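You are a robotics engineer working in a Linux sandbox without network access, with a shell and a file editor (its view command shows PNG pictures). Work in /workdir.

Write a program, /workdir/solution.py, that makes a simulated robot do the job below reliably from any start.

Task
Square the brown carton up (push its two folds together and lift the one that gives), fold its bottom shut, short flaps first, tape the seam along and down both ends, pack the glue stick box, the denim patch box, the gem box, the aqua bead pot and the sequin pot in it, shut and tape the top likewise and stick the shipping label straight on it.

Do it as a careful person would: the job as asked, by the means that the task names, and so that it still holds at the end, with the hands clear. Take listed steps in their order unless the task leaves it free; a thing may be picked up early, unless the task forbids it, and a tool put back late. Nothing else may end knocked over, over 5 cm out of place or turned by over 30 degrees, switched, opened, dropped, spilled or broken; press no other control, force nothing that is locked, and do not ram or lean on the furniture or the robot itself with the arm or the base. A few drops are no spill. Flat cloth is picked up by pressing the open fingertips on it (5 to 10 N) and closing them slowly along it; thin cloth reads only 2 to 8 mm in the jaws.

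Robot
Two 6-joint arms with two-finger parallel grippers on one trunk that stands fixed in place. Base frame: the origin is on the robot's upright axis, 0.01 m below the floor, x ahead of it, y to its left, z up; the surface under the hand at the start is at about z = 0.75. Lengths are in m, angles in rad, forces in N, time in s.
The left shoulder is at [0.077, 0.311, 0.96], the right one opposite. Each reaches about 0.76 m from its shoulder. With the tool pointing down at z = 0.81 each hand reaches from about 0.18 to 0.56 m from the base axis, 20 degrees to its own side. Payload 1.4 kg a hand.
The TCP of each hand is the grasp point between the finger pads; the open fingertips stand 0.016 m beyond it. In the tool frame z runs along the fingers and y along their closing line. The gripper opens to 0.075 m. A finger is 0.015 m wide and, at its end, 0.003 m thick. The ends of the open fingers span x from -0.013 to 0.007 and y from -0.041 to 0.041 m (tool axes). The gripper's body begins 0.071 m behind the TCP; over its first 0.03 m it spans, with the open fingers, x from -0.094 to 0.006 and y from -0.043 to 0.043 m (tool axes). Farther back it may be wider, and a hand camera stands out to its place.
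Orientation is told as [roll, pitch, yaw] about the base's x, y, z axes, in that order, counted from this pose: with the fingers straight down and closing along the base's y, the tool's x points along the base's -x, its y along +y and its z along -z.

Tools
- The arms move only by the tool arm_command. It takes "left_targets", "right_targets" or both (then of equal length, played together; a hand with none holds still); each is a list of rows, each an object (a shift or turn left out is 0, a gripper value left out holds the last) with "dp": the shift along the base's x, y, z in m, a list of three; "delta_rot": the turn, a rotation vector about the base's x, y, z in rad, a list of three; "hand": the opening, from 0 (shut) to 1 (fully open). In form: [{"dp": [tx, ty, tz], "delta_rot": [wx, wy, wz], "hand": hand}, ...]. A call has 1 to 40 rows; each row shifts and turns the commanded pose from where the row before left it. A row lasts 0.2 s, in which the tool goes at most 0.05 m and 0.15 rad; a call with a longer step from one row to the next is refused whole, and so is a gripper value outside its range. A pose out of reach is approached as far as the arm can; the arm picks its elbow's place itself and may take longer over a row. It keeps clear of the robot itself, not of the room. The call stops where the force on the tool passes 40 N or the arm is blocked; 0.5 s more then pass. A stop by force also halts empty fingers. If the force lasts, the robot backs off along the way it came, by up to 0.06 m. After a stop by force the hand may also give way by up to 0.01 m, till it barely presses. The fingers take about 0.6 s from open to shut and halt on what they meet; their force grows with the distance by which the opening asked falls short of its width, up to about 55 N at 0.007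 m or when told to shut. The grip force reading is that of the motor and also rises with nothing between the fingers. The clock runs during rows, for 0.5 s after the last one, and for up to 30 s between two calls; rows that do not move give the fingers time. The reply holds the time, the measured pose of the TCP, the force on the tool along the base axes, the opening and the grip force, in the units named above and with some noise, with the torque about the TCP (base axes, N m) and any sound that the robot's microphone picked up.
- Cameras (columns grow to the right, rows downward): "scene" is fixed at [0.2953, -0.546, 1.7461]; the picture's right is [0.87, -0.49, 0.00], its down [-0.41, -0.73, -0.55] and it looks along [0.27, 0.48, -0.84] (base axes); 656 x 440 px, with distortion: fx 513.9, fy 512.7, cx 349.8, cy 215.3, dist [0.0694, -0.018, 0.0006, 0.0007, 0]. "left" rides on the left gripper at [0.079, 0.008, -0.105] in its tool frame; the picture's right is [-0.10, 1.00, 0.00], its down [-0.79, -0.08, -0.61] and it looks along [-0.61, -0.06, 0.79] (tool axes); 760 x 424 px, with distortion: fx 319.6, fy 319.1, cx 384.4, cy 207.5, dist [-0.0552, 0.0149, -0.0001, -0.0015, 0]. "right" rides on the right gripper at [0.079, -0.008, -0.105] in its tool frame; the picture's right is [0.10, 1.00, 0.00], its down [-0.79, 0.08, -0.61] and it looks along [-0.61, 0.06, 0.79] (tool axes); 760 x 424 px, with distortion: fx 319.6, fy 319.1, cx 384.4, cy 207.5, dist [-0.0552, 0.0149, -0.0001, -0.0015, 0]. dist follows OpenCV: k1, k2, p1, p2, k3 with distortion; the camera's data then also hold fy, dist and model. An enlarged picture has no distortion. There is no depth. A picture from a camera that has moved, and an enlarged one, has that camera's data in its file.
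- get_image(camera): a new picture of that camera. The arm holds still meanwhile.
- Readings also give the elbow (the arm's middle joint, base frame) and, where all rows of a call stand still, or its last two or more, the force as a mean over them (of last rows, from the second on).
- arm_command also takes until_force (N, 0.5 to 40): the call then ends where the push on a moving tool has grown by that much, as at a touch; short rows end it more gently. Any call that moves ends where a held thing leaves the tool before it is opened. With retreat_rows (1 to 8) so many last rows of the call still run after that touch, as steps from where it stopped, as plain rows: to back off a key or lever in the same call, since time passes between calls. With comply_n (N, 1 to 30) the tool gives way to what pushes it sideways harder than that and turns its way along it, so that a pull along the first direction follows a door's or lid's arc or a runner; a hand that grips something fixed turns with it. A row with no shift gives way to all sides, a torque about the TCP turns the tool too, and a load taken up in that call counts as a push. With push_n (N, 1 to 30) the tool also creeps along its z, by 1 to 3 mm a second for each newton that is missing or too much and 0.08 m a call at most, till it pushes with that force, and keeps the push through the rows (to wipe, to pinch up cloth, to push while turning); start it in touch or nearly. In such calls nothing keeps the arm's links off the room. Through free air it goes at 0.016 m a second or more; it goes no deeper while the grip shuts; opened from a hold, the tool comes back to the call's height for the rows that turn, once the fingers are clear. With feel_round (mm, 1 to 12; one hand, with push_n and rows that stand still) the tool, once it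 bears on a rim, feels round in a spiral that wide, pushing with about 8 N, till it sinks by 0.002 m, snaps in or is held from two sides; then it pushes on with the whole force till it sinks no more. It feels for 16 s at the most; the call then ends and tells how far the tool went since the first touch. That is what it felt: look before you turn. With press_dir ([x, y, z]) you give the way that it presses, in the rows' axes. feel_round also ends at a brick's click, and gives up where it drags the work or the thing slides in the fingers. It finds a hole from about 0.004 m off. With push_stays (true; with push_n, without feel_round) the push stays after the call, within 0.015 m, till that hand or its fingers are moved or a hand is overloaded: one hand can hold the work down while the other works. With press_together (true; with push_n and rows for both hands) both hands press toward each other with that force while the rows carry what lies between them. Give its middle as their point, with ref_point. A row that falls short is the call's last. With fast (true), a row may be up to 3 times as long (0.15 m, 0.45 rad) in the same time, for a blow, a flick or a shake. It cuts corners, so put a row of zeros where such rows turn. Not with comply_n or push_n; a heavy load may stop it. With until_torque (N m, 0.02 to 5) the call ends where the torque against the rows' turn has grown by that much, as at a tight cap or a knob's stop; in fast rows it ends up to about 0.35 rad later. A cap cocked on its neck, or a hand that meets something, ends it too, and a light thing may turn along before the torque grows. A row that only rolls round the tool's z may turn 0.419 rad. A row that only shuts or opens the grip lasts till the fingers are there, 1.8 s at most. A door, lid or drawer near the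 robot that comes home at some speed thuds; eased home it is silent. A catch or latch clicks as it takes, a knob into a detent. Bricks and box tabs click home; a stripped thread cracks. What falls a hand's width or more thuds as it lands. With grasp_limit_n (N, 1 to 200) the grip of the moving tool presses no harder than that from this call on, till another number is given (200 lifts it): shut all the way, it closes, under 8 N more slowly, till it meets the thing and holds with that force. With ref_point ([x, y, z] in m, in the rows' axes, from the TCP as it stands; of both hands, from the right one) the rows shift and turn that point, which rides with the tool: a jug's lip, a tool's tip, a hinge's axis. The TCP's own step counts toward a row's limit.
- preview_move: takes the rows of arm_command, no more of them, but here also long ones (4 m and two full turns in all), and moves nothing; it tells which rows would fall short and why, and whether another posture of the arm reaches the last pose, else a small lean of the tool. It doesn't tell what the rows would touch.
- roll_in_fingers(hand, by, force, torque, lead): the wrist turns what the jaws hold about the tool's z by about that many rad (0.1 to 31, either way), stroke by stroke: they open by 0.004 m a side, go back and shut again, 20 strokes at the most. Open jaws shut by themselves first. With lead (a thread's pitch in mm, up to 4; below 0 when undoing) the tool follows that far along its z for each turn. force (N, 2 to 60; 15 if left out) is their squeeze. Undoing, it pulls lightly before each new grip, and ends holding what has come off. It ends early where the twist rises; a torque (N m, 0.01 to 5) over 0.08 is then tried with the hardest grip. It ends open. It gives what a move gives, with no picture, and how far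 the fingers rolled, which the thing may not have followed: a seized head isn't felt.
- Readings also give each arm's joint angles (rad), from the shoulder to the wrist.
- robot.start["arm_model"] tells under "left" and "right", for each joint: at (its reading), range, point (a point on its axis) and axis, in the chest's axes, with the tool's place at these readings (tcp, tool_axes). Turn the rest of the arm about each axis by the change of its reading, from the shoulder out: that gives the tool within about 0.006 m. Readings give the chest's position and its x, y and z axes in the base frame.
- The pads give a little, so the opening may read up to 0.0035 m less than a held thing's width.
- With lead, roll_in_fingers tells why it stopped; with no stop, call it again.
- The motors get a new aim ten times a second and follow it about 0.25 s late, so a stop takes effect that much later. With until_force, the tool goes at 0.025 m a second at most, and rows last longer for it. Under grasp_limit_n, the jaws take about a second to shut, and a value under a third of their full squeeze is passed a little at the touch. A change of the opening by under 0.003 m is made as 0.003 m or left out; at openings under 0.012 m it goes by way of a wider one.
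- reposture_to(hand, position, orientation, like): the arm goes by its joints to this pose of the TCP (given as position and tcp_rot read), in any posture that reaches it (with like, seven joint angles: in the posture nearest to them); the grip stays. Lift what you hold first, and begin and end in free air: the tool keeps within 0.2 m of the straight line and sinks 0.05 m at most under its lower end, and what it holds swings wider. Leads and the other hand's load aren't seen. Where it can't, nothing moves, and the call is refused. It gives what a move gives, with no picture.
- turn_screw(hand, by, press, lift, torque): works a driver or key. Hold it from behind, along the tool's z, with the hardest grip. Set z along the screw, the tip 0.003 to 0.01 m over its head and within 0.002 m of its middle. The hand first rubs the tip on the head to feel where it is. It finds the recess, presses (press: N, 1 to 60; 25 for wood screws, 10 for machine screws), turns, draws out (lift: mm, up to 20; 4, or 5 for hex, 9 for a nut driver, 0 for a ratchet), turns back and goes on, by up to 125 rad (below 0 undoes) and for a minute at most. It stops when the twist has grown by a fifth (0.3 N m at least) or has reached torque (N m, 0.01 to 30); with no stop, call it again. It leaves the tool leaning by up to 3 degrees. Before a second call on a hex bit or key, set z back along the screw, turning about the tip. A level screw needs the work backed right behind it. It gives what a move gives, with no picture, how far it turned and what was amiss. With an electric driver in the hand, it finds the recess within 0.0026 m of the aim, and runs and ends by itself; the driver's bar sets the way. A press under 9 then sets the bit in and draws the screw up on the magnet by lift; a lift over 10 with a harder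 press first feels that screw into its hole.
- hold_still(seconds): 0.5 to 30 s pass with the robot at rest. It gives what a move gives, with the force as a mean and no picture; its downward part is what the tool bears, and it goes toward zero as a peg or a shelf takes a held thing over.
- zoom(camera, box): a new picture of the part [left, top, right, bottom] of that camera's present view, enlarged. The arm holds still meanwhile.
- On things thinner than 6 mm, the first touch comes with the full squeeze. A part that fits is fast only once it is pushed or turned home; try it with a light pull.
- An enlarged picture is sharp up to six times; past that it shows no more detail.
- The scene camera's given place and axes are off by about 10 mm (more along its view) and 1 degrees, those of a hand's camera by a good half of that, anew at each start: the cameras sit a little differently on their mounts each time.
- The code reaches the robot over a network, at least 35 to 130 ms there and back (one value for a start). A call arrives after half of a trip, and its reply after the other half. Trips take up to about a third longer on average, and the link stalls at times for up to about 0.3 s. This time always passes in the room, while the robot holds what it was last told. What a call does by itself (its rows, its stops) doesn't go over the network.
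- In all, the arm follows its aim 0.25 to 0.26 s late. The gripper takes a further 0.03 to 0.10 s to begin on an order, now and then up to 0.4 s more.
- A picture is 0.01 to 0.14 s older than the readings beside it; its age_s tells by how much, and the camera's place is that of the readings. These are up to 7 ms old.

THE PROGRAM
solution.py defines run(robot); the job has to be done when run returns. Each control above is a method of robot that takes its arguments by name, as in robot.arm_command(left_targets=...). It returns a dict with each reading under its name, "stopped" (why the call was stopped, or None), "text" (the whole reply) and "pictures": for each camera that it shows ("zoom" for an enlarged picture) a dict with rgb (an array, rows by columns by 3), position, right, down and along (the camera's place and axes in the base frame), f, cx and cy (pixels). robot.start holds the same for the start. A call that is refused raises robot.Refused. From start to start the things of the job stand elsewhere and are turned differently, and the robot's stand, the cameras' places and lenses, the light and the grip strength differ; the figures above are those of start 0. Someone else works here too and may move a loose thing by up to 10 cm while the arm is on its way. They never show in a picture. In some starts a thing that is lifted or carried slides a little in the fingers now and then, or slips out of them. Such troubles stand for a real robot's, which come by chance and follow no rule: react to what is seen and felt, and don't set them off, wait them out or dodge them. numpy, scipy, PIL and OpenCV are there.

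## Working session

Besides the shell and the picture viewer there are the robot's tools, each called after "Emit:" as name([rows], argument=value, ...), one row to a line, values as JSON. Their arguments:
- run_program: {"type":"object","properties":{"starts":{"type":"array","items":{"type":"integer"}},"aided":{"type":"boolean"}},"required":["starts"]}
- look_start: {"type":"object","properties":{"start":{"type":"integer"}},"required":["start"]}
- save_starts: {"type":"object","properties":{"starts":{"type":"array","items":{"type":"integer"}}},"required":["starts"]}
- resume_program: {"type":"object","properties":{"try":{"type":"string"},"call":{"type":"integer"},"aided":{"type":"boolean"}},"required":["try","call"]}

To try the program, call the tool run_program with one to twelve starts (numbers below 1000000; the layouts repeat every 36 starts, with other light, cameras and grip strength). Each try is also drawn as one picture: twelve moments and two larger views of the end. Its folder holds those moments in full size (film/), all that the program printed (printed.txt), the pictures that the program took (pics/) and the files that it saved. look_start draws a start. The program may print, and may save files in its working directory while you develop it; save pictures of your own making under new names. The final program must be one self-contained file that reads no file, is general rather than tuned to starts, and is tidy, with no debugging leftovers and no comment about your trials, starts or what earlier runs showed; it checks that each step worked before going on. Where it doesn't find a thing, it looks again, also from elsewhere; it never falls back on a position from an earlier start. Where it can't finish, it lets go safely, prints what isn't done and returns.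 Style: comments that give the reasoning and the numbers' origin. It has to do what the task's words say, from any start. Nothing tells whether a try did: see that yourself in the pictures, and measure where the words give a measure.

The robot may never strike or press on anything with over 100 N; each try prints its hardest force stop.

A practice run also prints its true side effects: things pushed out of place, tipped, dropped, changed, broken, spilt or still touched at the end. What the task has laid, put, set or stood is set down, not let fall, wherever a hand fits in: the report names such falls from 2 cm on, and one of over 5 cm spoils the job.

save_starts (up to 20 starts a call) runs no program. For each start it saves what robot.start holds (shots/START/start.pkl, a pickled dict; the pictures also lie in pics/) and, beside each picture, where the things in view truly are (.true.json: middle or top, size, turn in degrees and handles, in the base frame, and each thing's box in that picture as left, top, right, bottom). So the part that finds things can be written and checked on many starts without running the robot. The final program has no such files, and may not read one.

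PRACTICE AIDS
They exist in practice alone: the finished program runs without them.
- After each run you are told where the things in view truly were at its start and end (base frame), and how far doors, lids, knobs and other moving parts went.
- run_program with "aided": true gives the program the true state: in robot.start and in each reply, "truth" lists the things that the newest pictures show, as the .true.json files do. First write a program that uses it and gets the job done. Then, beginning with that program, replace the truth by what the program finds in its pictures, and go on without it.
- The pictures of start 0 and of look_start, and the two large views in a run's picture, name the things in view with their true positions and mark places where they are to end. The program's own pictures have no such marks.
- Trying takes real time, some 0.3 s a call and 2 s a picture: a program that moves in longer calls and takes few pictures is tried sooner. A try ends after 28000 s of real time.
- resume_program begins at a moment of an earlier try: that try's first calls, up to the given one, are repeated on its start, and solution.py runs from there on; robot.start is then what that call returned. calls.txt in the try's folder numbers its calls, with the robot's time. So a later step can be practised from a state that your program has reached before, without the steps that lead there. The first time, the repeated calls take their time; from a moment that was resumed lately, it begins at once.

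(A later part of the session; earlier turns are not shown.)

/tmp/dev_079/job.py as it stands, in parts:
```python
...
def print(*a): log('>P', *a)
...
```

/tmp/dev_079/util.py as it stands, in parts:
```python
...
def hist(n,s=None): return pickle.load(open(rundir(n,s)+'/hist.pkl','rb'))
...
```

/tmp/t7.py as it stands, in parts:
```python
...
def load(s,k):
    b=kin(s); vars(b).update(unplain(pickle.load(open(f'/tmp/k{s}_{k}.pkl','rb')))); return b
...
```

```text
truly, at the start (base frame, m): brown carton middle [0.418, 0.033, 0.739], turned -94.0 degrees; glue stick box middle [0.548, 0.283, 0.757], turned -94.0 degrees; brown carton inside top [0.374, 0.036, 0.826], turned -94.0 degrees; denim patch box middle [0.468, 0.289, 0.756], turned -94.0 degrees; gem box middle [0.386, 0.296, 0.758], turned -94.0 degrees; aqua bead pot middle [0.312, 0.346, 0.764], turned -94.0 degrees; sequin pot middle [0.305, 0.257, 0.764], turned -94.0 degrees; shipping label middle [0.595, -0.327, 0.812], turned -94.0 degrees; order board middle [0.428, 0.293, 0.741], turned -94.0 degrees; brown carton front bottom flap middle [0.325, 0.04, 0.739], turned to 0.0 degrees (shut 90.0, open 0.0); brown carton back bottom flap middle [0.312, -0.13, 0.749], turned to 0.0 degrees (shut 90.0, open 0.0); brown carton left bottom flap middle [0.331, 0.074, 0.746], turned to 0.0 degrees (shut 90.0, open 0.0); brown carton right bottom flap middle [0.313, -0.165, 0.742], turned to -0.0 degrees (shut 90.0, open 0.0); brown carton back wall middle [0.405, -0.137, 0.749], turned to 178.0 degrees (shut 90.0, open 0.0); brown carton left wall middle [0.421, 0.068, 0.746], turned to 2.0 degrees (shut 90.0, open 0.0); brown carton right wall middle [0.403, -0.172, 0.742], turned to 2.0 degrees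 (shut 90.0, open 0.0)
truly, at the end (base frame, m): brown carton middle [0.511, -0.017, 0.79], turned -44.0 degrees; shipping label middle [0.42, -0.114, 0.842], turned -133.0 degrees; red tape gun middle [0.364, -0.379, 0.766], turned -4.0 degrees; order board middle [0.428, 0.293, 0.741], turned -94.0 degrees; brown carton back wall middle [0.388, -0.14, 0.79], turned to 89.1 degrees (shut 90.0, open 0.0); brown carton back top flap middle [0.418, -0.109, 0.84], turned to 90.2 degrees (shut 90.0, open 0.0); denim shorts middle [0.625, 0.517, 0.771], its own corners (two of the hem, then the upper outer ends) [[0.611, 0.472, 0.739], [0.741, 0.471, 0.738], [0.748, 0.576, 0.743], [0.602, 0.612, 0.739]], the middle of its top edge [0.702, 0.531, 0.739], 18% lying open; brown carton right top flap middle [0.507, -0.133, 0.836], turned to 89.9 degrees (shut 90.0, open 0.0); label feeder middle [0.621, -0.329, 0.775], turned -94.0 degrees
truly, parts that move: brown carton front bottom flap turns from 90 (shut) to 0 (open) degrees: 0 at the start, -2.4 to 90.4 on the way, 90 at the end; brown carton back bottom flap turns from 90 (shut) to 0 (open) degrees: 0 at the start, -7.9 to 90.3 on the way, 90 at the end; brown carton left bottom flap turns from 90 (shut) to 0 (open) degrees: 0 at the start, -0.4 to 152.9 on the way, 89.7 at the end; brown carton right bottom flap turns from 90 (shut) to 0 (open) degrees: -0 at the start, -0.2 to 147.8 on the way, 89.7 at the end; brown carton back wall turns from 90 (shut) to 0 (open) degrees: 178 at the start, 45 to 178 on the way, 89.1 at the end; brown carton left wall turns from 90 (shut) to 0 (open) degrees: 2 at the start, 2 to 135 on the way, 90.9 at the end; brown carton right wall turns from 90 (shut) to 0 (open) degrees: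 2 at the start, 2 to 135 on the way, 90.9 at the end; brown carton front top flap turns from 90 (shut) to 0 (open) degrees: 0 at the start, -6.7 to 90.3 on the way, 90 at the end

start 227: the program ran to its end; ended at 1727 s after 1016 calls; force stops 0; side effects: none; picture: runs/080_start227/film.png
truly, at the start (base frame, m): brown carton middle [0.352, -0.174, 0.74], turned -129.0 degrees; glue stick box middle [0.4, 0.093, 0.758], turned 51.0 degrees; brown carton inside top [0.317, -0.146, 0.827], turned -129.0 degrees; denim patch box middle [0.463, 0.043, 0.757], turned 51.0 degrees; gem box middle [0.527, -0.008, 0.759], turned 51.0 degrees; aqua bead pot middle [0.56, -0.092, 0.765], turned 51.0 degrees; sequin pot middle [0.616, -0.021, 0.765], turned 51.0 degrees; shipping label middle [0.293, -0.571, 0.814], turned -129.0 degrees; brown carton back wall middle [0.245, -0.306, 0.75], turned to 178.0 degrees (shut 90.0, open 0.0); brown carton back top flap middle [0.318, -0.365, 0.75], turned to 0.0 degrees (shut 90.0, open 0.0); brown carton back bottom flap middle [0.172, -0.247, 0.75], turned to 0.0 degrees (shut 90.0, open 0.0); brown carton left wall middle [0.374, -0.147, 0.747], turned to 2.0 degrees (shut 90.0, open 0.0); brown carton front top flap middle [0.425, -0.233, 0.74], turned to 0.0 degrees (shut 90.0, open 0.0); brown carton left top flap middle [0.444, -0.204, 0.747], turned to 0.0 degrees (shut 90.0, open 0.0); brown carton front bottom flap middle [0.279, -0.115, 0.74], turned to 0.0 degrees (shut 90.0, open 0.0); brown carton left bottom flap middle [0.304, -0.09, 0.747], turned to 0.0 degrees (shut 90.0, open 0.0)
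truly, at the end (base frame, m): brown carton middle [0.352, -0.174, 0.74], turned -129.0 degrees; glue stick box middle [0.4, 0.093, 0.758], turned 51.0 degrees; brown carton inside top [0.317, -0.146, 0.827], turned -129.0 degrees; denim patch box middle [0.463, 0.043, 0.757], turned 51.0 degrees; gem box middle [0.527, -0.008, 0.759], turned 51.0 degrees; aqua bead pot middle [0.56, -0.092, 0.765], turned 51.0 degrees; sequin pot middle [0.616, -0.021, 0.765], turned 51.0 degrees; shipping label middle [0.293, -0.571, 0.814], turned -129.0 degrees; label feeder middle [0.313, -0.587, 0.776], turned -129.0 degrees; brown carton back top flap middle [0.318, -0.365, 0.75], turned to 0.0 degrees (shut 90.0, open 0.0); red tape gun middle [0.075, -0.483, 0.767], turned -39.0 degrees; brown carton back wall middle [0.245, -0.306, 0.75], turned to 178.0 degrees (shut 90.0, open 0.0); brown carton back bottom flap middle [0.172, -0.247, 0.75], turned to 0.0 degrees (shut 90.0, open 0.0); brown carton front top flap middle [0.425, -0.233, 0.74], turned to 0.0 degrees (shut 90.0, open 0.0); carton leaflet middle [0.616, -0.499, 0.871], turned -129.0 degrees; brown carton left top flap middle [0.444, -0.204, 0.747], turned to 0.0 degrees (shut 90.0, open 0.0)
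truly, parts that move: brown carton back wall turns from 90 (shut) to 0 (open) degrees: 178 at the start, 178 to 178 on the way, 178 at the end; brown carton back top flap turns from 90 (shut) to 0 (open) degrees: 0 at the start, 0 to 0 on the way, 0 at the end; brown carton back bottom flap turns from 90 (shut) to 0 (open) degrees: 0 at the start, 0 to 0 on the way, 0 at the end; brown carton left wall turns from 90 (shut) to 0 (open) degrees: 2 at the start, 2 to 2 on the way, 2 at the end; brown carton front top flap turns from 90 (shut) to 0 (open) degrees: 0 at the start, 0 to 0 on the way, 0 at the end; brown carton left top flap turns from 90 (shut) to 0 (open) degrees: 0 at the start, 0 to 0 on the way, 0 at the end; brown carton front bottom flap turns from 90 (shut) to 0 (open) degrees: 0 at the start, 0 to 0 on the way, 0 at the end; brown carton left bottom flap turns from 90 (shut) to 0 (open) degrees: 0 at the start, 0 to 0 on the way, 0 at the end

start 231: the program ran to its end; ended at 3271 s after 1541 calls; force stops 0; side effects: none; picture: runs/080_start231/film.png
truly, at the start (base frame, m): brown carton middle [0.377, 0.097, 0.748], turned -86.0 degrees; glue stick box middle [0.472, 0.344, 0.767], turned -88.0 degrees; brown carton inside top [0.332, 0.093, 0.835], turned -86.0 degrees; denim patch box middle [0.392, 0.34, 0.766], turned -88.0 degrees; gem box middle [0.31, 0.337, 0.768], turned -88.0 degrees; aqua bead pot middle [0.23, 0.379, 0.774], turned -88.0 degrees; sequin pot middle [0.234, 0.289, 0.774], turned -88.0 degrees; shipping label middle [0.6, -0.207, 0.822], turned -87.0 degrees; brown carton back bottom flap middle [0.296, -0.08, 0.758], turned to 0.0 degrees (shut 90.0, open 0.0); order board middle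 [0.352, 0.339, 0.751], turned -88.0 degrees; brown carton front bottom flap middle [0.283, 0.09, 0.748], turned to 0.0 degrees (shut 90.0, open 0.0); brown carton right bottom flap middle [0.303, -0.115, 0.751], turned to -0.0 degrees (shut 90.0, open 0.0); brown carton left bottom flap middle [0.284, 0.125, 0.755], turned to 0.0 degrees (shut 90.0, open 0.0); brown carton back wall middle [0.39, -0.073, 0.758], turned to 178.0 degrees (shut 90.0, open 0.0); brown carton right wall middle [0.392, -0.108, 0.751], turned to 2.0 degrees (shut 90.0, open 0.0); brown carton left wall middle [0.374, 0.132, 0.755], turned to 2.0 degrees (shut 90.0, open 0.0)
truly, at the end (base frame, m): brown carton middle [0.53, 0.101, 0.799], turned -58.0 degrees; shipping label middle [0.475, 0.108, 0.852], turned -146.0 degrees; order board middle [0.352, 0.339, 0.751], turned -88.0 degrees; red tape gun middle [0.39, -0.339, 0.776], turned -4.0 degrees; denim shorts middle [0.508, 0.593, 0.78], its own corners (two of the hem, then the upper outer ends) [[0.5, 0.547, 0.748], [0.629, 0.565, 0.748], [0.62, 0.669, 0.752], [0.471, 0.684, 0.749]], the middle of its top edge [0.581, 0.619, 0.748], 18% lying open; brown carton left wall middle [0.391, 0.157, 0.799], turned to 90.0 degrees (shut 90.0, open 0.0); brown carton left top flap middle [0.415, 0.121, 0.846], turned to 89.8 degrees (shut 90.0, open 0.0)
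truly, parts that move: brown carton back bottom flap turns from 90 (shut) to 0 (open) degrees: 0 at the start, -3.2 to 90.3 on the way, 90 at the end; brown carton front bottom flap turns from 90 (shut) to 0 (open) degrees: 0 at the start, 0 to 90.3 on the way, 90 at the end; brown carton right bottom flap turns from 90 (shut) to 0 (open) degrees: -0 at the start, -0.5 to 142.9 on the way, 89.7 at the end; brown carton left bottom flap turns from 90 (shut) to 0 (open) degrees: 0 at the start, -1.3 to 146.7 on the way, 89.7 at the end; brown carton back wall turns from 90 (shut) to 0 (open) degrees: 178 at the start, 45 to 178 on the way, 90 at the end; brown carton right wall turns from 90 (shut) to 0 (open) degrees: 2 at the start, 2 to 135 on the way, 90 at the end; brown carton left wall turns from 90 (shut) to 0 (open) degrees: 2 at the start, 2 to 135 on the way, 90 at the end; brown carton back top flap turns from 90 (shut) to 0 (open) degrees: 0 at the start, -0.7 to 90.3 on the way, 90.1 at the end

start 220: the program ran to its end; ended at 2004 s after 993 calls; force stops 0; side effects: none; picture: runs/080_start220/film.png
truly, at the start (base frame, m): brown carton middle [0.529, -0.127, 0.741], turned -90.0 degrees; glue stick box middle [0.679, 0.164, 0.759], turned -87.0 degrees; brown carton inside top [0.485, -0.127, 0.828], turned -90.0 degrees; denim patch box middle [0.599, 0.159, 0.758], turned -87.0 degrees; gem box middle [0.518, 0.155, 0.76], turned -87.0 degrees; aqua bead pot middle [0.437, 0.195, 0.766], turned -87.0 degrees; sequin pot middle [0.442, 0.105, 0.766], turned -87.0 degrees; shipping label middle [0.76, -0.427, 0.814], turned -99.0 degrees; brown carton front bottom flap middle [0.436, -0.127, 0.741], turned to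 0.0 degrees (shut 90.0, open 0.0); brown carton back bottom flap middle [0.436, -0.297, 0.751], turned to 0.0 degrees (shut 90.0, open 0.0); brown carton left bottom flap middle [0.439, -0.092, 0.748], turned to 0.0 degrees (shut 90.0, open 0.0); brown carton right bottom flap middle [0.44, -0.332, 0.744], turned to -0.0 degrees (shut 90.0, open 0.0); brown carton back wall middle [0.53, -0.297, 0.751], turned to 178.0 degrees (shut 90.0, open 0.0); brown carton left wall middle [0.529, -0.092, 0.748], turned to 2.0 degrees (shut 90.0, open 0.0); brown carton right wall middle [0.53, -0.332, 0.744], turned to 2.0 degrees (shut 90.0, open 0.0); brown carton front top flap middle [0.623, -0.126, 0.741], turned to 0.0 degrees (shut 90.0, open 0.0)
truly, at the end (base frame, m): brown carton middle [0.508, -0.064, 0.792], turned -46.0 degrees; shipping label middle [0.396, -0.138, 0.844], turned -136.0 degrees; brown carton back wall middle [0.385, -0.186, 0.792], turned to 90.8 degrees (shut 90.0, open 0.0); brown carton back top flap middle [0.416, -0.156, 0.842], turned to 90.2 degrees (shut 90.0, open 0.0); red tape gun middle [0.535, -0.513, 0.768], turned 5.0 degrees; brown carton right top flap middle [0.501, -0.182, 0.838], turned to 89.9 degrees (shut 90.0, open 0.0); brown carton right wall middle [0.531, -0.213, 0.792], turned to 89.2 degrees (shut 90.0, open 0.0); brown carton back bottom flap middle [0.416, -0.156, 0.741], turned to 90.0 degrees (shut 90.0, open 0.0)
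truly, parts that move: brown carton front bottom flap turns from 90 (shut) to 0 (open) degrees: 0 at the start, -2.8 to 90.4 on the way, 90 at the end; brown carton back bottom flap turns from 90 (shut) to 0 (open) degrees: 0 at the start, -6.7 to 90.3 on the way, 90 at the end; brown carton left bottom flap turns from 90 (shut) to 0 (open) degrees: 0 at the start, -2 to 153.5 on the way, 89.7 at the end; brown carton right bottom flap turns from 90 (shut) to 0 (open) degrees: -0 at the start, -2.3 to 151.1 on the way, 89.7 at the end; brown carton back wall turns from 90 (shut) to 0 (open) degrees: 178 at the start, 45.2 to 178 on the way, 90.8 at the end; brown carton left wall turns from 90 (shut) to 0 (open) degrees: 2 at the start, 2 to 134.8 on the way, 89.2 at the end; brown carton right wall turns from 90 (shut) to 0 (open) degrees: 2 at the start, 2 to 134.8 on the way, 89.2 at the end; brown carton front top flap turns from 90 (shut) to 0 (open) degrees: 0 at the start, -6.9 to 90.3 on the way, 89.6 at the end

start 237: the program ran to its end; ended at 1864 s after 903 calls; force stops 0; side effects: none; picture: runs/080_start237/film.png
truly, at the start (base frame, m): brown carton middle [0.425, -0.105, 0.739], turned -98.0 degrees; glue stick box middle [0.588, 0.16, 0.757], turned -88.0 degrees; brown carton inside top [0.381, -0.098, 0.826], turned -98.0 degrees; denim patch box middle [0.508, 0.157, 0.756], turned -88.0 degrees; gem box middle [0.426, 0.154, 0.758], turned -88.0 degrees; aqua bead pot middle [0.347, 0.196, 0.764], turned -88.0 degrees; sequin pot middle [0.35, 0.106, 0.764], turned -88.0 degrees; shipping label middle [0.637, -0.413, 0.812], turned -87.0 degrees; brown carton front bottom flap middle [0.332, -0.091, 0.739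], turned to 0.0 degrees (shut 90.0, open 0.0); brown carton left bottom flap middle [0.341, -0.057, 0.746], turned to 0.0 degrees (shut 90.0, open 0.0); brown carton back bottom flap middle [0.307, -0.259, 0.749], turned to 0.0 degrees (shut 90.0, open 0.0); brown carton left wall middle [0.43, -0.07, 0.746], turned to 2.0 degrees (shut 90.0, open 0.0); brown carton back wall middle [0.4, -0.273, 0.749], turned to 178.0 degrees (shut 90.0, open 0.0); brown carton left top flap middle [0.519, -0.083, 0.746], turned to 0.0 degrees (shut 90.0, open 0.0); brown carton front top flap middle [0.517, -0.119, 0.739], turned to 0.0 degrees (shut 90.0, open 0.0); brown carton back top flap middle [0.492, -0.287, 0.749], turned to 0.0 degrees (shut 90.0, open 0.0)
truly, at the end (base frame, m): brown carton middle [0.504, -0.053, 0.79], turned -42.0 degrees; shipping label middle [0.454, -0.064, 0.842], turned -132.0 degrees; red tape gun middle [0.406, -0.51, 0.766], turned -16.0 degrees; brown carton back wall middle [0.388, -0.182, 0.79], turned to 90.3 degrees (shut 90.0, open 0.0); brown carton back top flap middle [0.417, -0.15, 0.84], turned to 90.1 degrees (shut 90.0, open 0.0); brown carton right top flap middle [0.504, -0.17, 0.836], turned to 89.8 degrees (shut 90.0, open 0.0); brown carton right wall middle [0.536, -0.199, 0.79], turned to 89.7 degrees (shut 90.0, open 0.0); brown carton back bottom flap middle [0.417, -0.15, 0.739], turned to 90.0 degrees (shut 90.0, open 0.0); brown carton left top flap middle [0.388, -0.064, 0.836], turned to 89.8 degrees (shut 90.0, open 0.0)
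truly, parts that move: brown carton front bottom flap turns from 90 (shut) to 0 (open) degrees: 0 at the start, -2.9 to 90.4 on the way, 90 at the end; brown carton left bottom flap turns from 90 (shut) to 0 (open) degrees: 0 at the start, -3 to 151.9 on the way, 89.7 at the end; brown carton back bottom flap turns from 90 (shut) to 0 (open) degrees: 0 at the start, -5.3 to 90.4 on the way, 90 at the end; brown carton left wall turns from 90 (shut) to 0 (open) degrees: 2 at the start, 2 to 135 on the way, 89.7 at the end; brown carton back wall turns from 90 (shut) to 0 (open) degrees: 178 at the start, 45 to 178 on the way, 90.3 at the end; brown carton left top flap turns from 90 (shut) to 0 (open) degrees: 0 at the start, -52.6 to 141.3 on the way, 89.8 at the end; brown carton front top flap turns from 90 (shut) to 0 (open) degrees: 0 at the start, -5.7 to 90.3 on the way, 90 at the end; brown carton back top flap turns from 90 (shut) to 0 (open) degrees: 0 at the start, -0.6 to 90.3 on the way, 90.1 at the end

start 217: the program ran to its end; ended at 2076 s after 1024 calls; force stops 0; side effects: none; picture: runs/080_start217/film.png
truly, at the start (base frame, m): brown carton middle [0.354, 0.058, 0.747], turned -66.0 degrees; glue stick box middle [0.521, 0.338, 0.765], turned -89.0 degrees; brown carton inside top [0.313, 0.04, 0.834], turned -66.0 degrees; denim patch box middle [0.441, 0.337, 0.764], turned -89.0 degrees; gem box middle [0.359, 0.335, 0.766], turned -89.0 degrees; aqua bead pot middle [0.281, 0.379, 0.772], turned -89.0 degrees; sequin pot middle [0.282, 0.289, 0.772], turned -89.0 degrees; shipping label middle [0.573, -0.242, 0.82], turned -111.0 degrees; brown carton left bottom flap middle [0.257, 0.054, 0.754], turned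 to 0.0 degrees (shut 90.0, open 0.0); brown carton front bottom flap middle [0.268, 0.02, 0.747], turned to 0.0 degrees (shut 90.0, open 0.0); brown carton left wall middle [0.339, 0.09, 0.754], turned to 2.0 degrees (shut 90.0, open 0.0); brown carton back bottom flap middle [0.335, -0.136, 0.757], turned to 0.0 degrees (shut 90.0, open 0.0); brown carton left top flap middle [0.422, 0.126, 0.754], turned to 0.0 degrees (shut 90.0, open 0.0); brown carton front top flap middle [0.44, 0.095, 0.747], turned to 0.0 degrees (shut 90.0, open 0.0); brown carton back wall middle [0.421, -0.098, 0.757], turned to 178.0 degrees (shut 90.0, open 0.0); brown carton right bottom flap middle [0.353, -0.166, 0.75], turned to -0.0 degrees (shut 90.0, open 0.0)
truly, at the end (base frame, m): brown carton middle [0.522, 0.064, 0.798], turned -32.0 degrees; shipping label middle [0.424, -0.03, 0.85], turned -122.0 degrees; red tape gun middle [0.344, -0.351, 0.774], turned -9.0 degrees; order board middle [0.401, 0.336, 0.749], turned -89.0 degrees; yellow backdrop cloth middle [0.542, -0.663, 0.772], its own corners [[0.489, -0.554, 0.746], [0.549, -0.62, 0.746], [0.599, -0.722, 0.774], [0.587, -0.613, 0.762]], 18% lying open; denim shorts middle [0.619, 0.556, 0.779], its own corners (two of the hem, then the upper outer ends) [[0.604, 0.512, 0.746], [0.734, 0.509, 0.746], [0.743, 0.613, 0.751], [0.597, 0.652, 0.747]], the middle of its top edge [0.696, 0.569, 0.746], 18% lying open
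truly, parts that move: brown carton left bottom flap turns from 90 (shut) to 0 (open) degrees: 0 at the start, 0 to 154.3 on the way, 89.7 at the end; brown carton front bottom flap turns from 90 (shut) to 0 (open) degrees: 0 at the start, -3.2 to 90.5 on the way, 90 at the end; brown carton left wall turns from 90 (shut) to 0 (open) degrees: 2 at the start, 2 to 135 on the way, 90.2 at the end; brown carton back bottom flap turns from 90 (shut) to 0 (open) degrees: 0 at the start, -7.5 to 90.3 on the way, 90 at the end; brown carton left top flap turns from 90 (shut) to 0 (open) degrees: 0 at the start, -53.8 to 141.3 on the way, 89.9 at the end; brown carton front top flap turns from 90 (shut) to 0 (open) degrees: 0 at the start, -10.1 to 90.3 on the way, 90 at the end; brown carton back wall turns from 90 (shut) to 0 (open) degrees: 178 at the start, 45 to 178 on the way, 89.8 at the end; brown carton right bottom flap turns from 90 (shut) to 0 (open) degrees: -0 at the start, -2 to 148.5 on the way, 89.7 at the end

start 242: the program ran to its end; ended at 2040 s after 1015 calls; force stops 0; side effects: none; picture: runs/080_start242/film.png
truly, at the start (base frame, m): brown carton middle [0.418, 0.031, 0.747], turned -99.0 degrees; glue stick box middle [0.588, 0.331, 0.765], turned -75.0 degrees; brown carton inside top [0.374, 0.038, 0.834], turned -99.0 degrees; denim patch box middle [0.511, 0.31, 0.764], turned -75.0 degrees; gem box middle [0.431, 0.289, 0.766], turned -75.0 degrees; aqua bead pot middle [0.344, 0.312, 0.772], turned -75.0 degrees; sequin pot middle [0.368, 0.225, 0.772], turned -75.0 degrees; shipping label middle [0.635, -0.256, 0.82], turned -96.0 degrees; brown carton front bottom flap middle [0.326, 0.046, 0.747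], turned to 0.0 degrees (shut 90.0, open 0.0); brown carton left bottom flap middle [0.335, 0.08, 0.754], turned to 0.0 degrees (shut 90.0, open 0.0); brown carton back bottom flap middle [0.3, -0.122, 0.757], turned to 0.0 degrees (shut 90.0, open 0.0); brown carton left wall middle [0.424, 0.066, 0.754], turned to 2.0 degrees (shut 90.0, open 0.0); brown carton back wall middle [0.393, -0.137, 0.757], turned to 178.0 degrees (shut 90.0, open 0.0); brown carton front top flap middle [0.511, 0.017, 0.747], turned to 0.0 degrees (shut 90.0, open 0.0); brown carton left top flap middle [0.513, 0.052, 0.754], turned to 0.0 degrees (shut 90.0, open 0.0); brown carton back top flap middle [0.485, -0.151, 0.757], turned to 0.0 degrees (shut 90.0, open 0.0)
truly, at the end (base frame, m): brown carton middle [0.5, 0.027, 0.797], turned -32.0 degrees; shipping label middle [0.45, 0.004, 0.85], turned -122.0 degrees; red tape gun middle [0.408, -0.388, 0.774], turned -3.0 degrees; order board middle [0.472, 0.3, 0.749], turned -75.0 degrees; brown carton back wall middle [0.41, -0.121, 0.797], turned to 90.7 degrees (shut 90.0, open 0.0); brown carton back top flap middle [0.433, -0.085, 0.848], turned to 90.1 degrees (shut 90.0, open 0.0)
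truly, parts that move: brown carton front bottom flap turns from 90 (shut) to 0 (open) degrees: 0 at the start, -3.8 to 90.5 on the way, 90 at the end; brown carton left bottom flap turns from 90 (shut) to 0 (open) degrees: 0 at the start, -1.2 to 158.6 on the way, 89.7 at the end; brown carton back bottom flap turns from 90 (shut) to 0 (open) degrees: 0 at the start, -9 to 90.4 on the way, 90 at the end; brown carton left wall turns from 90 (shut) to 0 (open) degrees: 2 at the start, 2 to 134.4 on the way, 89.3 at the end; brown carton back wall turns from 90 (shut) to 0 (open) degrees: 178 at the start, 45.6 to 178 on the way, 90.7 at the end; brown carton front top flap turns from 90 (shut) to 0 (open) degrees: 0 at the start, -8 to 90.3 on the way, 89.9 at the end; brown carton left top flap turns from 90 (shut) to 0 (open) degrees: 0 at the start, -53.3 to 141.3 on the way, 89.8 at the end; brown carton back top flap turns from 90 (shut) to 0 (open) degrees: 0 at the start, -0.4 to 90.3 on the way, 90.1 at the end

start 225: the program ran to its end; ended at 2454 s after 1212 calls; force stops 0; side effects: none; picture: runs/080_start225/film.png
truly, at the start (base frame, m): brown carton middle [0.42, 0.048, 0.734], turned -110.0 degrees; glue stick box middle [0.445, 0.298, 0.752], turned 94.0 degrees; brown carton inside top [0.379, 0.063, 0.821], turned -110.0 degrees; denim patch box middle [0.525, 0.303, 0.751], turned 94.0 degrees; gem box middle [0.607, 0.308, 0.753], turned 94.0 degrees; aqua bead pot middle [0.688, 0.268, 0.759], turned 94.0 degrees; sequin pot middle [0.682, 0.358, 0.759], turned 94.0 degrees; shipping label middle [0.556, -0.303, 0.807], turned -103.0 degrees; brown carton back bottom flap middle [0.273, -0.079, 0.744],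 turned to 0.0 degrees (shut 90.0, open 0.0); brown carton right bottom flap middle [0.265, -0.113, 0.737], turned to -0.0 degrees (shut 90.0, open 0.0); brown carton back wall middle [0.361, -0.111, 0.744], turned to 178.0 degrees (shut 90.0, open 0.0); brown carton front bottom flap middle [0.332, 0.08, 0.734], turned to 0.0 degrees (shut 90.0, open 0.0); brown carton left bottom flap middle [0.348, 0.112, 0.741], turned to 0.0 degrees (shut 90.0, open 0.0); brown carton right wall middle [0.349, -0.145, 0.737], turned to 2.0 degrees (shut 90.0, open 0.0); brown carton left wall middle [0.433, 0.081, 0.741], turned to 2.0 degrees (shut 90.0, open 0.0); brown carton back top flap middle [0.449, -0.144, 0.744], turned to 0.0 degrees (shut 90.0, open 0.0)
truly, at the end (base frame, m): brown carton middle [0.48, 0.126, 0.785], turned -43.0 degrees; shipping label middle [0.41, 0.01, 0.837], turned 46.0 degrees; red tape gun middle [0.32, -0.369, 0.761], turned -8.0 degrees; brown carton left wall middle [0.331, 0.148, 0.785], turned to 90.5 degrees (shut 90.0, open 0.0); brown carton left top flap middle [0.362, 0.118, 0.831], turned to 89.9 degrees (shut 90.0, open 0.0); label feeder middle [0.582, -0.309, 0.77], turned -103.0 degrees; yellow backdrop cloth middle [0.529, -0.687, 0.759], its own corners [[0.477, -0.577, 0.733], [0.536, -0.644, 0.733], [0.584, -0.747, 0.761], [0.574, -0.638, 0.749]], 18% lying open; order board middle [0.565, 0.305, 0.736], turned 94.0 degrees
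truly, parts that move: brown carton back bottom flap turns from 90 (shut) to 0 (open) degrees: 0 at the start, -4.8 to 90.3 on the way, 90 at the end; brown carton right bottom flap turns from 90 (shut) to 0 (open) degrees: -0 at the start, -1.9 to 148.3 on the way, 89.7 at the end; brown carton back wall turns from 90 (shut) to 0 (open) degrees: 178 at the start, 45 to 178 on the way, 89.5 at the end; brown carton front bottom flap turns from 90 (shut) to 0 (open) degrees: 0 at the start, -2 to 90.4 on the way, 90 at the end; brown carton left bottom flap turns from 90 (shut) to 0 (open) degrees: 0 at the start, -0.8 to 153.9 on the way, 89.7 at the end; brown carton right wall turns from 90 (shut) to 0 (open) degrees: 2 at the start, 2 to 135 on the way, 90.5 at the end; brown carton left wall turns from 90 (shut) to 0 (open) degrees: 2 at the start, 2 to 135 on the way, 90.5 at the end; brown carton back top flap turns from 90 (shut) to 0 (open) degrees: 0 at the start, -1.4 to 90.3 on the way, 90.1 at the end

start 239: the program ran to its end; ended at 2452 s after 1186 calls; force stops 1, the hardest at 40 N; side effects: none; picture: runs/080_start239/film.png
truly, at the start (base frame, m): brown carton middle [0.507, 0.169, 0.747], turned -90.0 degrees; glue stick box middle [0.706, 0.442, 0.765], turned -94.0 degrees; brown carton inside top [0.462, 0.169, 0.834], turned -90.0 degrees; denim patch box middle [0.626, 0.448, 0.764], turned -94.0 degrees; gem box middle [0.544, 0.454, 0.766], turned -94.0 degrees; aqua bead pot middle [0.47, 0.504, 0.772], turned -94.0 degrees; sequin pot middle [0.463, 0.414, 0.772], turned -94.0 degrees; shipping label middle [0.758, -0.11, 0.82], turned -85.0 degrees; brown carton back bottom flap middle [0.412,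 -0.001, 0.757], turned to 0.0 degrees (shut 90.0, open 0.0); brown carton right bottom flap middle [0.416, -0.036, 0.75], turned to -0.0 degrees (shut 90.0, open 0.0); brown carton front bottom flap middle [0.413, 0.169, 0.747], turned to 0.0 degrees (shut 90.0, open 0.0); brown carton back wall middle [0.506, -0.001, 0.757], turned to 178.0 degrees (shut 90.0, open 0.0); brown carton right wall middle [0.506, -0.037, 0.75], turned to 2.0 degrees (shut 90.0, open 0.0); brown carton left bottom flap middle [0.417, 0.204, 0.754], turned to 0.0 degrees (shut 90.0, open 0.0); brown carton left wall middle [0.507, 0.204, 0.754], turned to 2.0 degrees (shut 90.0, open 0.0); brown carton back top flap middle [0.6, -0.002, 0.757], turned to 0.0 degrees (shut 90.0, open 0.0)
truly, at the end (base frame, m): brown carton middle [0.51, 0.033, 0.798], turned -35.0 degrees; shipping label middle [0.458, 0.012, 0.851], turned -126.0 degrees; order board middle [0.585, 0.451, 0.749], turned -94.0 degrees; brown carton back wall middle [0.413, -0.11, 0.798], turned to 90.8 degrees (shut 90.0, open 0.0)
truly, parts that move: brown carton back bottom flap turns from 90 (shut) to 0 (open) degrees: 0 at the start, -7.9 to 90.4 on the way, 90 at the end; brown carton right bottom flap turns from 90 (shut) to 0 (open) degrees: -0 at the start, -0 to 150.4 on the way, 89.7 at the end; brown carton front bottom flap turns from 90 (shut) to 0 (open) degrees: 0 at the start, -2.1 to 90.5 on the way, 90 at the end; brown carton back wall turns from 90 (shut) to 0 (open) degrees: 178 at the start, 45 to 178 on the way, 90.8 at the end; brown carton right wall turns from 90 (shut) to 0 (open) degrees: 2 at the start, 2 to 135 on the way, 89.2 at the end; brown carton left bottom flap turns from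 90 (shut) to 0 (open) degrees: 0 at the start, -3.7 to 159.3 on the way, 89.7 at the end; brown carton left wall turns from 90 (shut) to 0 (open) degrees: 2 at the start, 2 to 135 on the way, 89.2 at the end; brown carton back top flap turns from 90 (shut) to 0 (open) degrees: 0 at the start, -1.5 to 90.3 on the way, 90.1 at the end
```

```bash
cd /workdir && dev/G 80; python3 - <<'E'
exec(open('/workdir/dev/vw.py').read())
h=hist(80,227)[0]
print({k:v for k,v in h.items() if k not in('truth','text','sent','offset','root')})
E
ls runs/080_start227 runs/080_start227/film; head -c 600 runs/080_start227/calls.txt
```

```text
 1018 
 1019 219:folding the short bottom flaps: the jaws missed the flap. 
 1021 
 1023 443:taping the bottom: the tape does not hold the seam shut. 562:taping the bottom: the tape does not hold the seam shut. 661:taping the bottom: the tape gun has slid in the fingers. 747:taping the bottom: the tape gun is no longer in the right hand. 780:taping the bottom: the tape gun can't be seen. 811:taping the bottom: the tape gun can't be seen. 842:taping the bottom: the tape gun can't be seen. 851:> GAVE UP 5 
 217 
 220 
 225 160:folding the short bottom flaps: the carton has got to where it is hard to reach. 
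 227 100:finding the things: the tape gun can't be seen. 207:finding the things: the tape gun can't be seen. 312:finding the things: the tape gun can't be seen. 417:finding the things: the tape gun can't be seen. 524:finding the things: the tape gun can't be seen. 631:finding the things: the tape gun can't be seen. 736:finding the things: the tape gun can't be seen. 745:> GAVE UP 0 
 231 222:folding the short bottom flaps: the carton can't be brought to where the hands reach it. 373:folding the long bottom flaps: the jaws missed the flap. 405:folding the long bottom flaps: the jaws missed the flap. 740:packing: a move was cut short (stopped in row 6 (left hand): the held thing left the tool; the commanded pose is now  1099:folding the long top flaps: the fingertip slid off its place on a long flap. 1225:folding the long top flaps: the fingertip slid off its place on a long flap. 
 237 
 239 1142:sticking the label on: a move was cut short (stopped in row 2 (left hand): the force on the tool passed its limit at 
 242 
{'stopped': None, 't': 1.6, 'left_position': [0.2696, 0.4606, 1.0215], 'left_tcp_rot': [0.009, -0.265, 0.005], 'left_ft_force': [0.5, -1.7, -5.0], 'left_moment': [0.13, -0.03, 0.08], 'left_gripper_width': 0.075, 'left_grasp_force': 0.1, 'left_joint angles': [-0.651, -0.086, 0.0, 1.726, 1.281, 1.419, -0.628], 'left_elbow': [0.0581, 0.299, 1.223], 'right_position': [0.3031, -0.2517, 1.001], 'right_tcp_rot': [0.014, 0.003, 0.007], 'right_ft_force': [-0.2, 0.2, 0.3], 'right_moment': [0.0, 0.0, -0.03], 'right_gripper_width': 0.075, 'right_grasp_force': 0.0, 'right_joint angles': [0.159, 0.075, 0.0, 1.665, 1.403, 1.557, 0.154], 'right_elbow': [0.0991, -0.2938, 1.2231], "left joints allow a turn about the tool's z of": [1.396, -2.967], 'chest position': [0.0001, -0.0001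, 0.96], 'chest axes': [[1.0, 0.0, 0.0], [0.0, 1.0, 0.0], [0.0, 0.0, 1.0]], 'n': 1, 'call': 'arm_command', 'aim': {'left': (array([0.27, 0.46, 1.02]), array([[-0.966, -0.   ,  0.259],
       [-0.   ,  1.   , -0.   ],
       [-0.259, -0.   , -0.966]])), 'right': (array([ 0.303, -0.252,  0.999]), array([[-1.   , -0.007, -0.011],
       [-0.007,  1.   ,  0.012],
       [ 0.011,  0.012, -1.   ]]))}, 'push': {'left': array([0., 0., 0.]), 'right': array([0., 0., 0.])}, 'wanted': {'left': array([-0.652, -0.078,  1.725,  1.285,  1.413, -0.636]), 'right': array([0.16 , 0.081, 1.669, 1.401, 1.557, 0.153])}, 'going': {'left': array([-1., -1., -1.,  1., -1., -1.]), 'right': array([0., 0., 0., 0., 0., 0.])}, 'trim': {'left': array([0., 0., 0., 0., 0., 0.]), 'right': array([0., 0., 0., 0., 0., 0.])}, 'width': {'left': 0.075, 'right': 0.075}, 'point': {'left': array([0.001, 0.   , 0.016]), 'right': array([0.001, 0.   , 0.016])}, 'burden': {'left': (array([0., 0., 0.]), array([0., 0., 0.])), 'right': (array([0., 0., 0.]), array([0., 0., 0.]))}}
runs/080_start227:
calls.txt
events.pkl
film
film.png
hist.pkl
log.txt
pics
printed.txt
solution.py
states.pkl
views.pkl

runs/080_start227/film:
00_0s.png
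01_49s.png
02_93s.png
03_164s.png
04_242s.png
05_394s.png
06_558s.png
07_813s.png
08_970s.png
09_1197s.png
10_1410s.png
11_1727s.png
1 1.6 s arm_command
2 3.8 s arm_command
3 5.0 s arm_command
4 6.8 s arm_command
5 8.3 s arm_command
6 10.1 s arm_command
7 11.2 s hold_still
8 11.2 s get_image
9 11.3 s get_image
10 13.3 s arm_command
11 15.3 s arm_command
12 16.4 s hold_still
13 16.4 s get_image
14 16.5 s get_image
15 19.7 s arm_command
16 22.9 s arm_command
17 24.0 s hold_still
18 24.0 s get_image
19 24.1 s get_image
20 25.7 s arm_command
21 27.3 s arm_command
22 28.3 s hold_still
23 28.4 s get_image
24 28.5 s get_image
25 31.5 s arm_command
26 34.3 s arm_command
27 35.3 s hold_still
28 35.4 s get_image
29 35.4 s get_image
3
```

View /workdir/runs/080_start227/film.png

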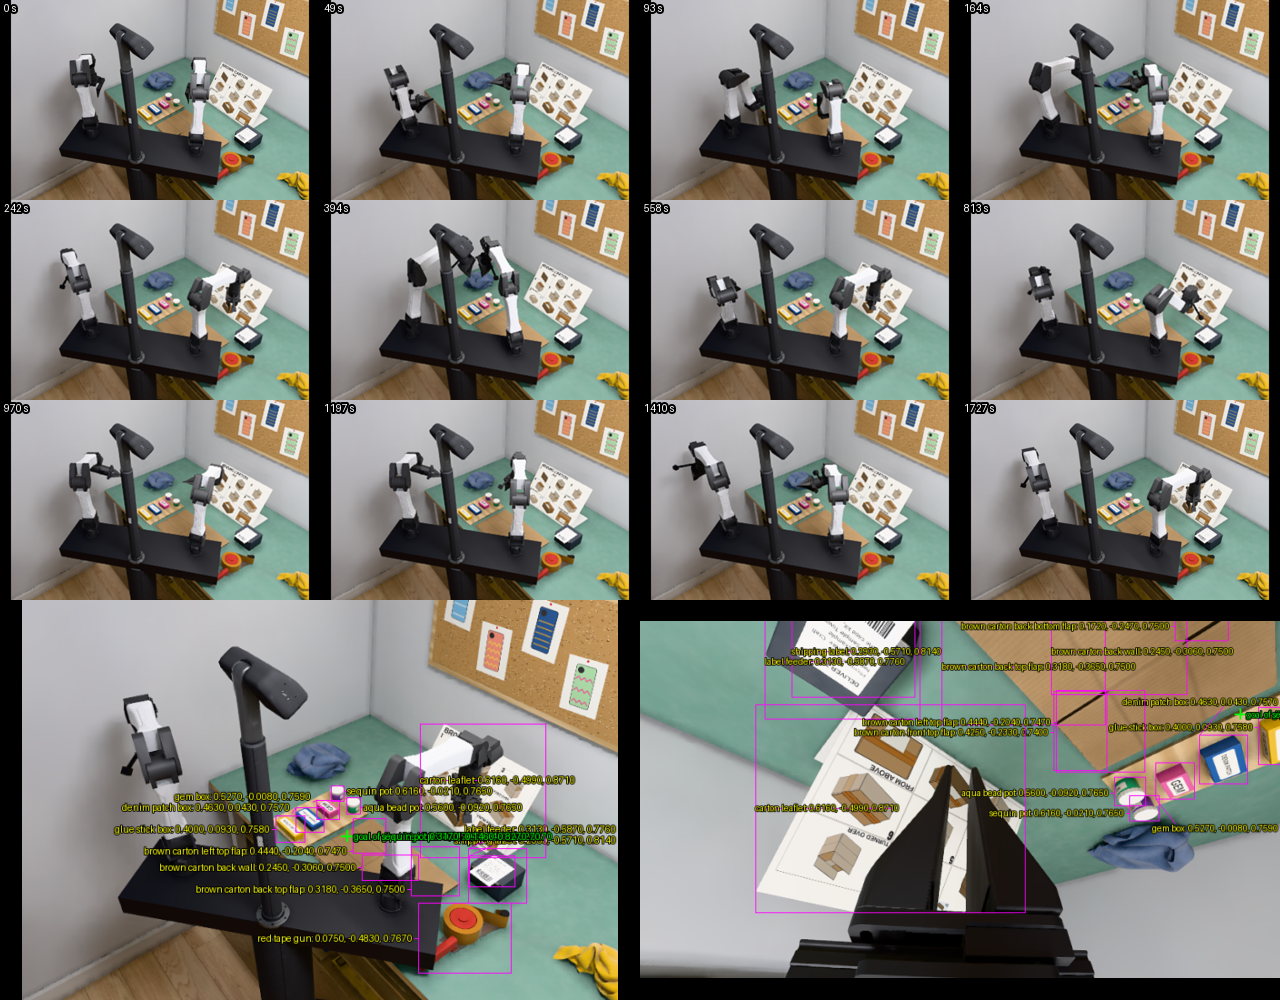

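```bash
cd /workdir && cat > dev/stands.py <<'E'
import glob,json,os,collections,numpy as np
L=collections.defaultdict(list)
for d in glob.glob('/workdir/shots/*'):
    s=int(os.path.basename(d)); T={}
    for f in glob.glob(d+'/**/*.true.json',recursive=True):
        j=json.load(open(f)); j=j if isinstance(j,list) else j.get('things',j)
        T.update({t['name']:t for t in j})
    t=T.get('shipping label') 
    c=T.get('brown carton')
    L[s%36].append((s,tuple(np.round(c['centre'][:2],2).tolist()) if c else None))
print(sum(map(len,L.values())))
for k in sorted(L):
    C=collections.Counter(p for s,p in L[k])
    if len(C)>1: print(k,{p:[s for s,q in L[k] if q==p] if n<4 else n for p,n in C.items()})
print({k:len(L[k]) for k in sorted(L)})
E
python3 dev/stands.py; du -sh shots; df -h /workdir | tail -1
```

```text
76
11 {(0.37, 0.13): [11], (0.35, -0.17): [2027]}
25 {None: [25], (0.51, 0.15): [2041]}
30 {(0.35, -0.07): [30], None: [2046]}
{0: 6, 1: 2, 2: 2, 3: 2, 4: 2, 5: 2, 6: 2, 7: 2, 8: 2, 9: 2, 10: 2, 11: 2, 12: 2, 13: 2, 14: 2, 15: 2, 16: 2, 17: 2, 18: 2, 19: 2, 20: 2, 21: 2, 22: 2, 23: 2, 24: 2, 25: 2, 26: 2, 27: 2, 28: 2, 29: 2, 30: 2, 31: 2, 32: 2, 33: 2, 34: 2, 35: 2}
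302M	shots
/dev/vda        252G   14G   68G  18% /
```

Emit:
save_starts(starts=[504,505,506,507,508,509,510,511,512,513,514,515,516,517,518,519,520,521,522,523])

```text
shots/504: start.pkl, pics/000_scene.true.json, pics/000_right.true.json, pics/000_left.true.json
shots/505: start.pkl, pics/000_scene.true.json, pics/000_right.true.json, pics/000_left.true.json
shots/506: start.pkl, pics/000_scene.true.json, pics/000_right.true.json, pics/000_left.true.json
shots/507: start.pkl, pics/000_scene.true.json, pics/000_right.true.json, pics/000_left.true.json
shots/508: start.pkl, pics/000_scene.true.json, pics/000_right.true.json, pics/000_left.true.json
shots/509: start.pkl, pics/000_scene.true.json, pics/000_right.true.json, pics/000_left.true.json
shots/510: start.pkl, pics/000_scene.true.json, pics/000_right.true.json, pics/000_left.true.json
shots/511: start.pkl, pics/000_scene.true.json, pics/000_right.true.json, pics/000_left.true.json
shots/512: start.pkl, pics/000_scene.true.json, pics/000_right.true.json, pics/000_left.true.json
shots/513: start.pkl, pics/000_scene.true.json, pics/000_right.true.json, pics/000_left.true.json
shots/514: start.pkl, pics/000_scene.true.json, pics/000_right.true.json, pics/000_left.true.json
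shots/515: start.pkl, pics/000_scene.true.json, pics/000_right.true.json, pics/000_left.true.json
shots/516: start.pkl, pics/000_scene.true.json, pics/000_right.true.json, pics/000_left.true.json
shots/517: start.pkl, pics/000_scene.true.json, pics/000_right.true.json, pics/000_left.true.json
shots/518: start.pkl, pics/000_scene.true.json, pics/000_right.true.json, pics/000_left.true.json
shots/519: start.pkl, pics/000_scene.true.json, pics/000_right.true.json, pics/000_left.true.json
shots/520: start.pkl, pics/000_scene.true.json, pics/000_right.true.json, pics/000_left.true.json
shots/521: start.pkl, pics/000_scene.true.json, pics/000_right.true.json, pics/000_left.true.json
shots/522: start.pkl, pics/000_scene.true.json, pics/000_right.true.json, pics/000_left.true.json
shots/523: start.pkl, pics/000_scene.true.json, pics/000_right.true.json, pics/000_left.true.json
```

```bash
cd /workdir; python3 dev/stands.py | head -n -1; dev/X 80 1023 3 5 | cut -c1-140
```

```text
96
11 {(0.35, -0.17): [515, 2027], (0.37, 0.13): [11]}
25 {None: [25], (0.51, 0.15): [2041]}
30 {(0.35, -0.07): [30], None: [2046]}
> STEP 3 #139 t=267
> #166 C (.424,.011,12) upNone c84 -0,0,0,-0 -3,-1,-0,1 | moved d[4 -11 0] r1 c-10 f-3@3 
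> #184 C (.461,.006,49) up0 c79 1,0,1,-0 2,0,0,1 | moved d[1 6 1] r1 c-3 f5@4 
> #202 C (.451,.005,33) up0 c82 -1,0,1,-0 1,0,0,1 | moved d[-9 5 1] r0 c2 f5@4 
> #220 C (.450,.012,33) up0 c86 -1,22,-1,-0 0,0,0,1 | moved d[-9 5 1] r2 c0 f-8@1 
> #240 C (.449,.009,35) up0 c85 -2,22,-1,21 -3,0,0,1 | moved d[-8 -6 1] r1 c-1 f-9@3 
> #264 C (.449,.008,34) up0 c88 -2,85,-2,90 0,0,0,1 | moved d[-6 -3 1] r2 c-2 f5@3 
> STEP 4 #264 t=561
> #280 C (.452,-.004,47) up0 c88 -1,85,-1,90 0,0,0,1 | moved d[-8 -4 1] r1 c0 f4@4 
> #350 C (.444,-.010,48) up0 c90 53,88,53,90 2,0,0,1 | moved d[-12 -4 1] r0 c2 f6@4 
> STEP 5 #350 t=728
> #379 C (.472,.022,53) up0 c89 53,88,53,90 -0,0,0,1 | moved d[-8 2 1] r0 c-1 f3@4 
> #384 locate tape gun True [7 -2 0] 0
> #398 gun roller [0 1 -2] handle err [9 2 -11]
> #444 C (.505,.010,64) up0 c90 90,90,90,90 1,0,0,1 | moved d[25 -11 1] r10 c-0 f4@4 
>P While taping the bottom: the tape does not hold the seam shut.
> #457 C (.505,.010,64) up0 c90 90,90,90,90 1,0,0,1 | moved d[-4 -1 1] r1 c-1 f4@4 
> #488 C (.471,.025,52) up0 c90 90,90,90,90 -3,0,0,1 | moved d[-9 5 1] r1 c-1 f0@0 
> #493 locate tape gun True [6 1 0] 1
> #493 has_moved tape gun
> #497 locate tape gun True [6 1 0] 1
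> #511 gun roller [0 1 -3] handle err [10 4 -10]
> #557 C (.495,.005,57) up0 c90 90,90,90,90 0,0,0,1 | moved d[18 -17 1] r5 c-1 f4@4 
>P While taping the bottom: the tape does not hold the seam shut.
> #570 C (.495,.005,57) up0 c90 90,90,90,90 0,0,0,1 | moved d[-4 0 1] r1 c-2 f4@4 
> #586 C (.495,.005,57) up0 c90 90,90,90,90 0,0,0,1 | moved d[-3 -2 1] r0 c-1 f4@4 
> #586 has_moved carton
> #600 C (.495,.005,57) up0 c90 90,90,90,90 0,0,0,1 | moved d[-5 -1 1] r1 c-1 f4@4 
> #600 has_moved carton
> #626 C (.473,.021,57) up0 c90 90,90,90,90 -3,0,0,1 | moved d[-7 1 1] r1 c-1 f-0@7 
> #631 has_moved tape gun
>P While taping the bottom: the tape gun has slid in the fingers.
> #665 C (.473,.021,57) up0 c90 90,90,90,90 0,0,0,1 | moved d[-5 -1 1] r0 c-1 f4@4 
> #670 locate tape gun True [6 4 0] 1
> #670 has_moved tape gun
> #674 locate tape gun True [6 0 0] 0
> #690 gun roller [-2 2 0] handle err [10 4 -12]
>P While taping the bottom: the tape gun is no longer in the right hand.
> #740 C (.496,.018,65) up0 c90 90,90,90,90 1,0,0,1 | moved d[15 -2 1] r8 c-1 f4@4 
> #743 locate tape gun False [0 0 0] 0
> #746 locate tape gun False [0 0 0] 0
> #749 locate tape gun False [0 0 0] 0
> #752 locate tape gun False [0 0 0] 0
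> #755 locate tape gun False [0 0 0] 0
> #758 locate tape gun False [0 0 0] 0
>P While taping the bottom: the tape gun can't be seen.
> #771 C (.496,.018,65) up0 c90 90,90,90,90 1,0,0,1 | moved d[-3 -2 1] r1 c-1 f4@4 
> #774 locate tape gun False [0 0 0] 0
> #777 locate tape gun False [0 0 0] 0
> #780 locate tape gun False [0 0 0] 0
> #783 locate tape gun False [0 0 0] 0
> #786 locate tape gun False [0 0 0] 0
> #789 locate tape gun False [0 0 0] 0
>P While taping the bottom: the tape gun can't be seen.
> #802 C (.496,.018,65) up0 c90 90,90,90,90 1,0,0,1 | moved d[-3 -1 1] r1 c-1 f4@4 
> #805 locate tape gun False [0 0 0] 0
> #808 locate tape gun False [0 0 0] 0
> #811 locate tape gun False [0 0 0] 0
> #814 locate tape gun False [0 0 0] 0
> #817 locate tape gun False [0 0 0] 0
> #820 locate tape gun False [0 0 0] 0
>P While taping the bottom: the tape gun can't be seen.
> GAVE UP 5
```

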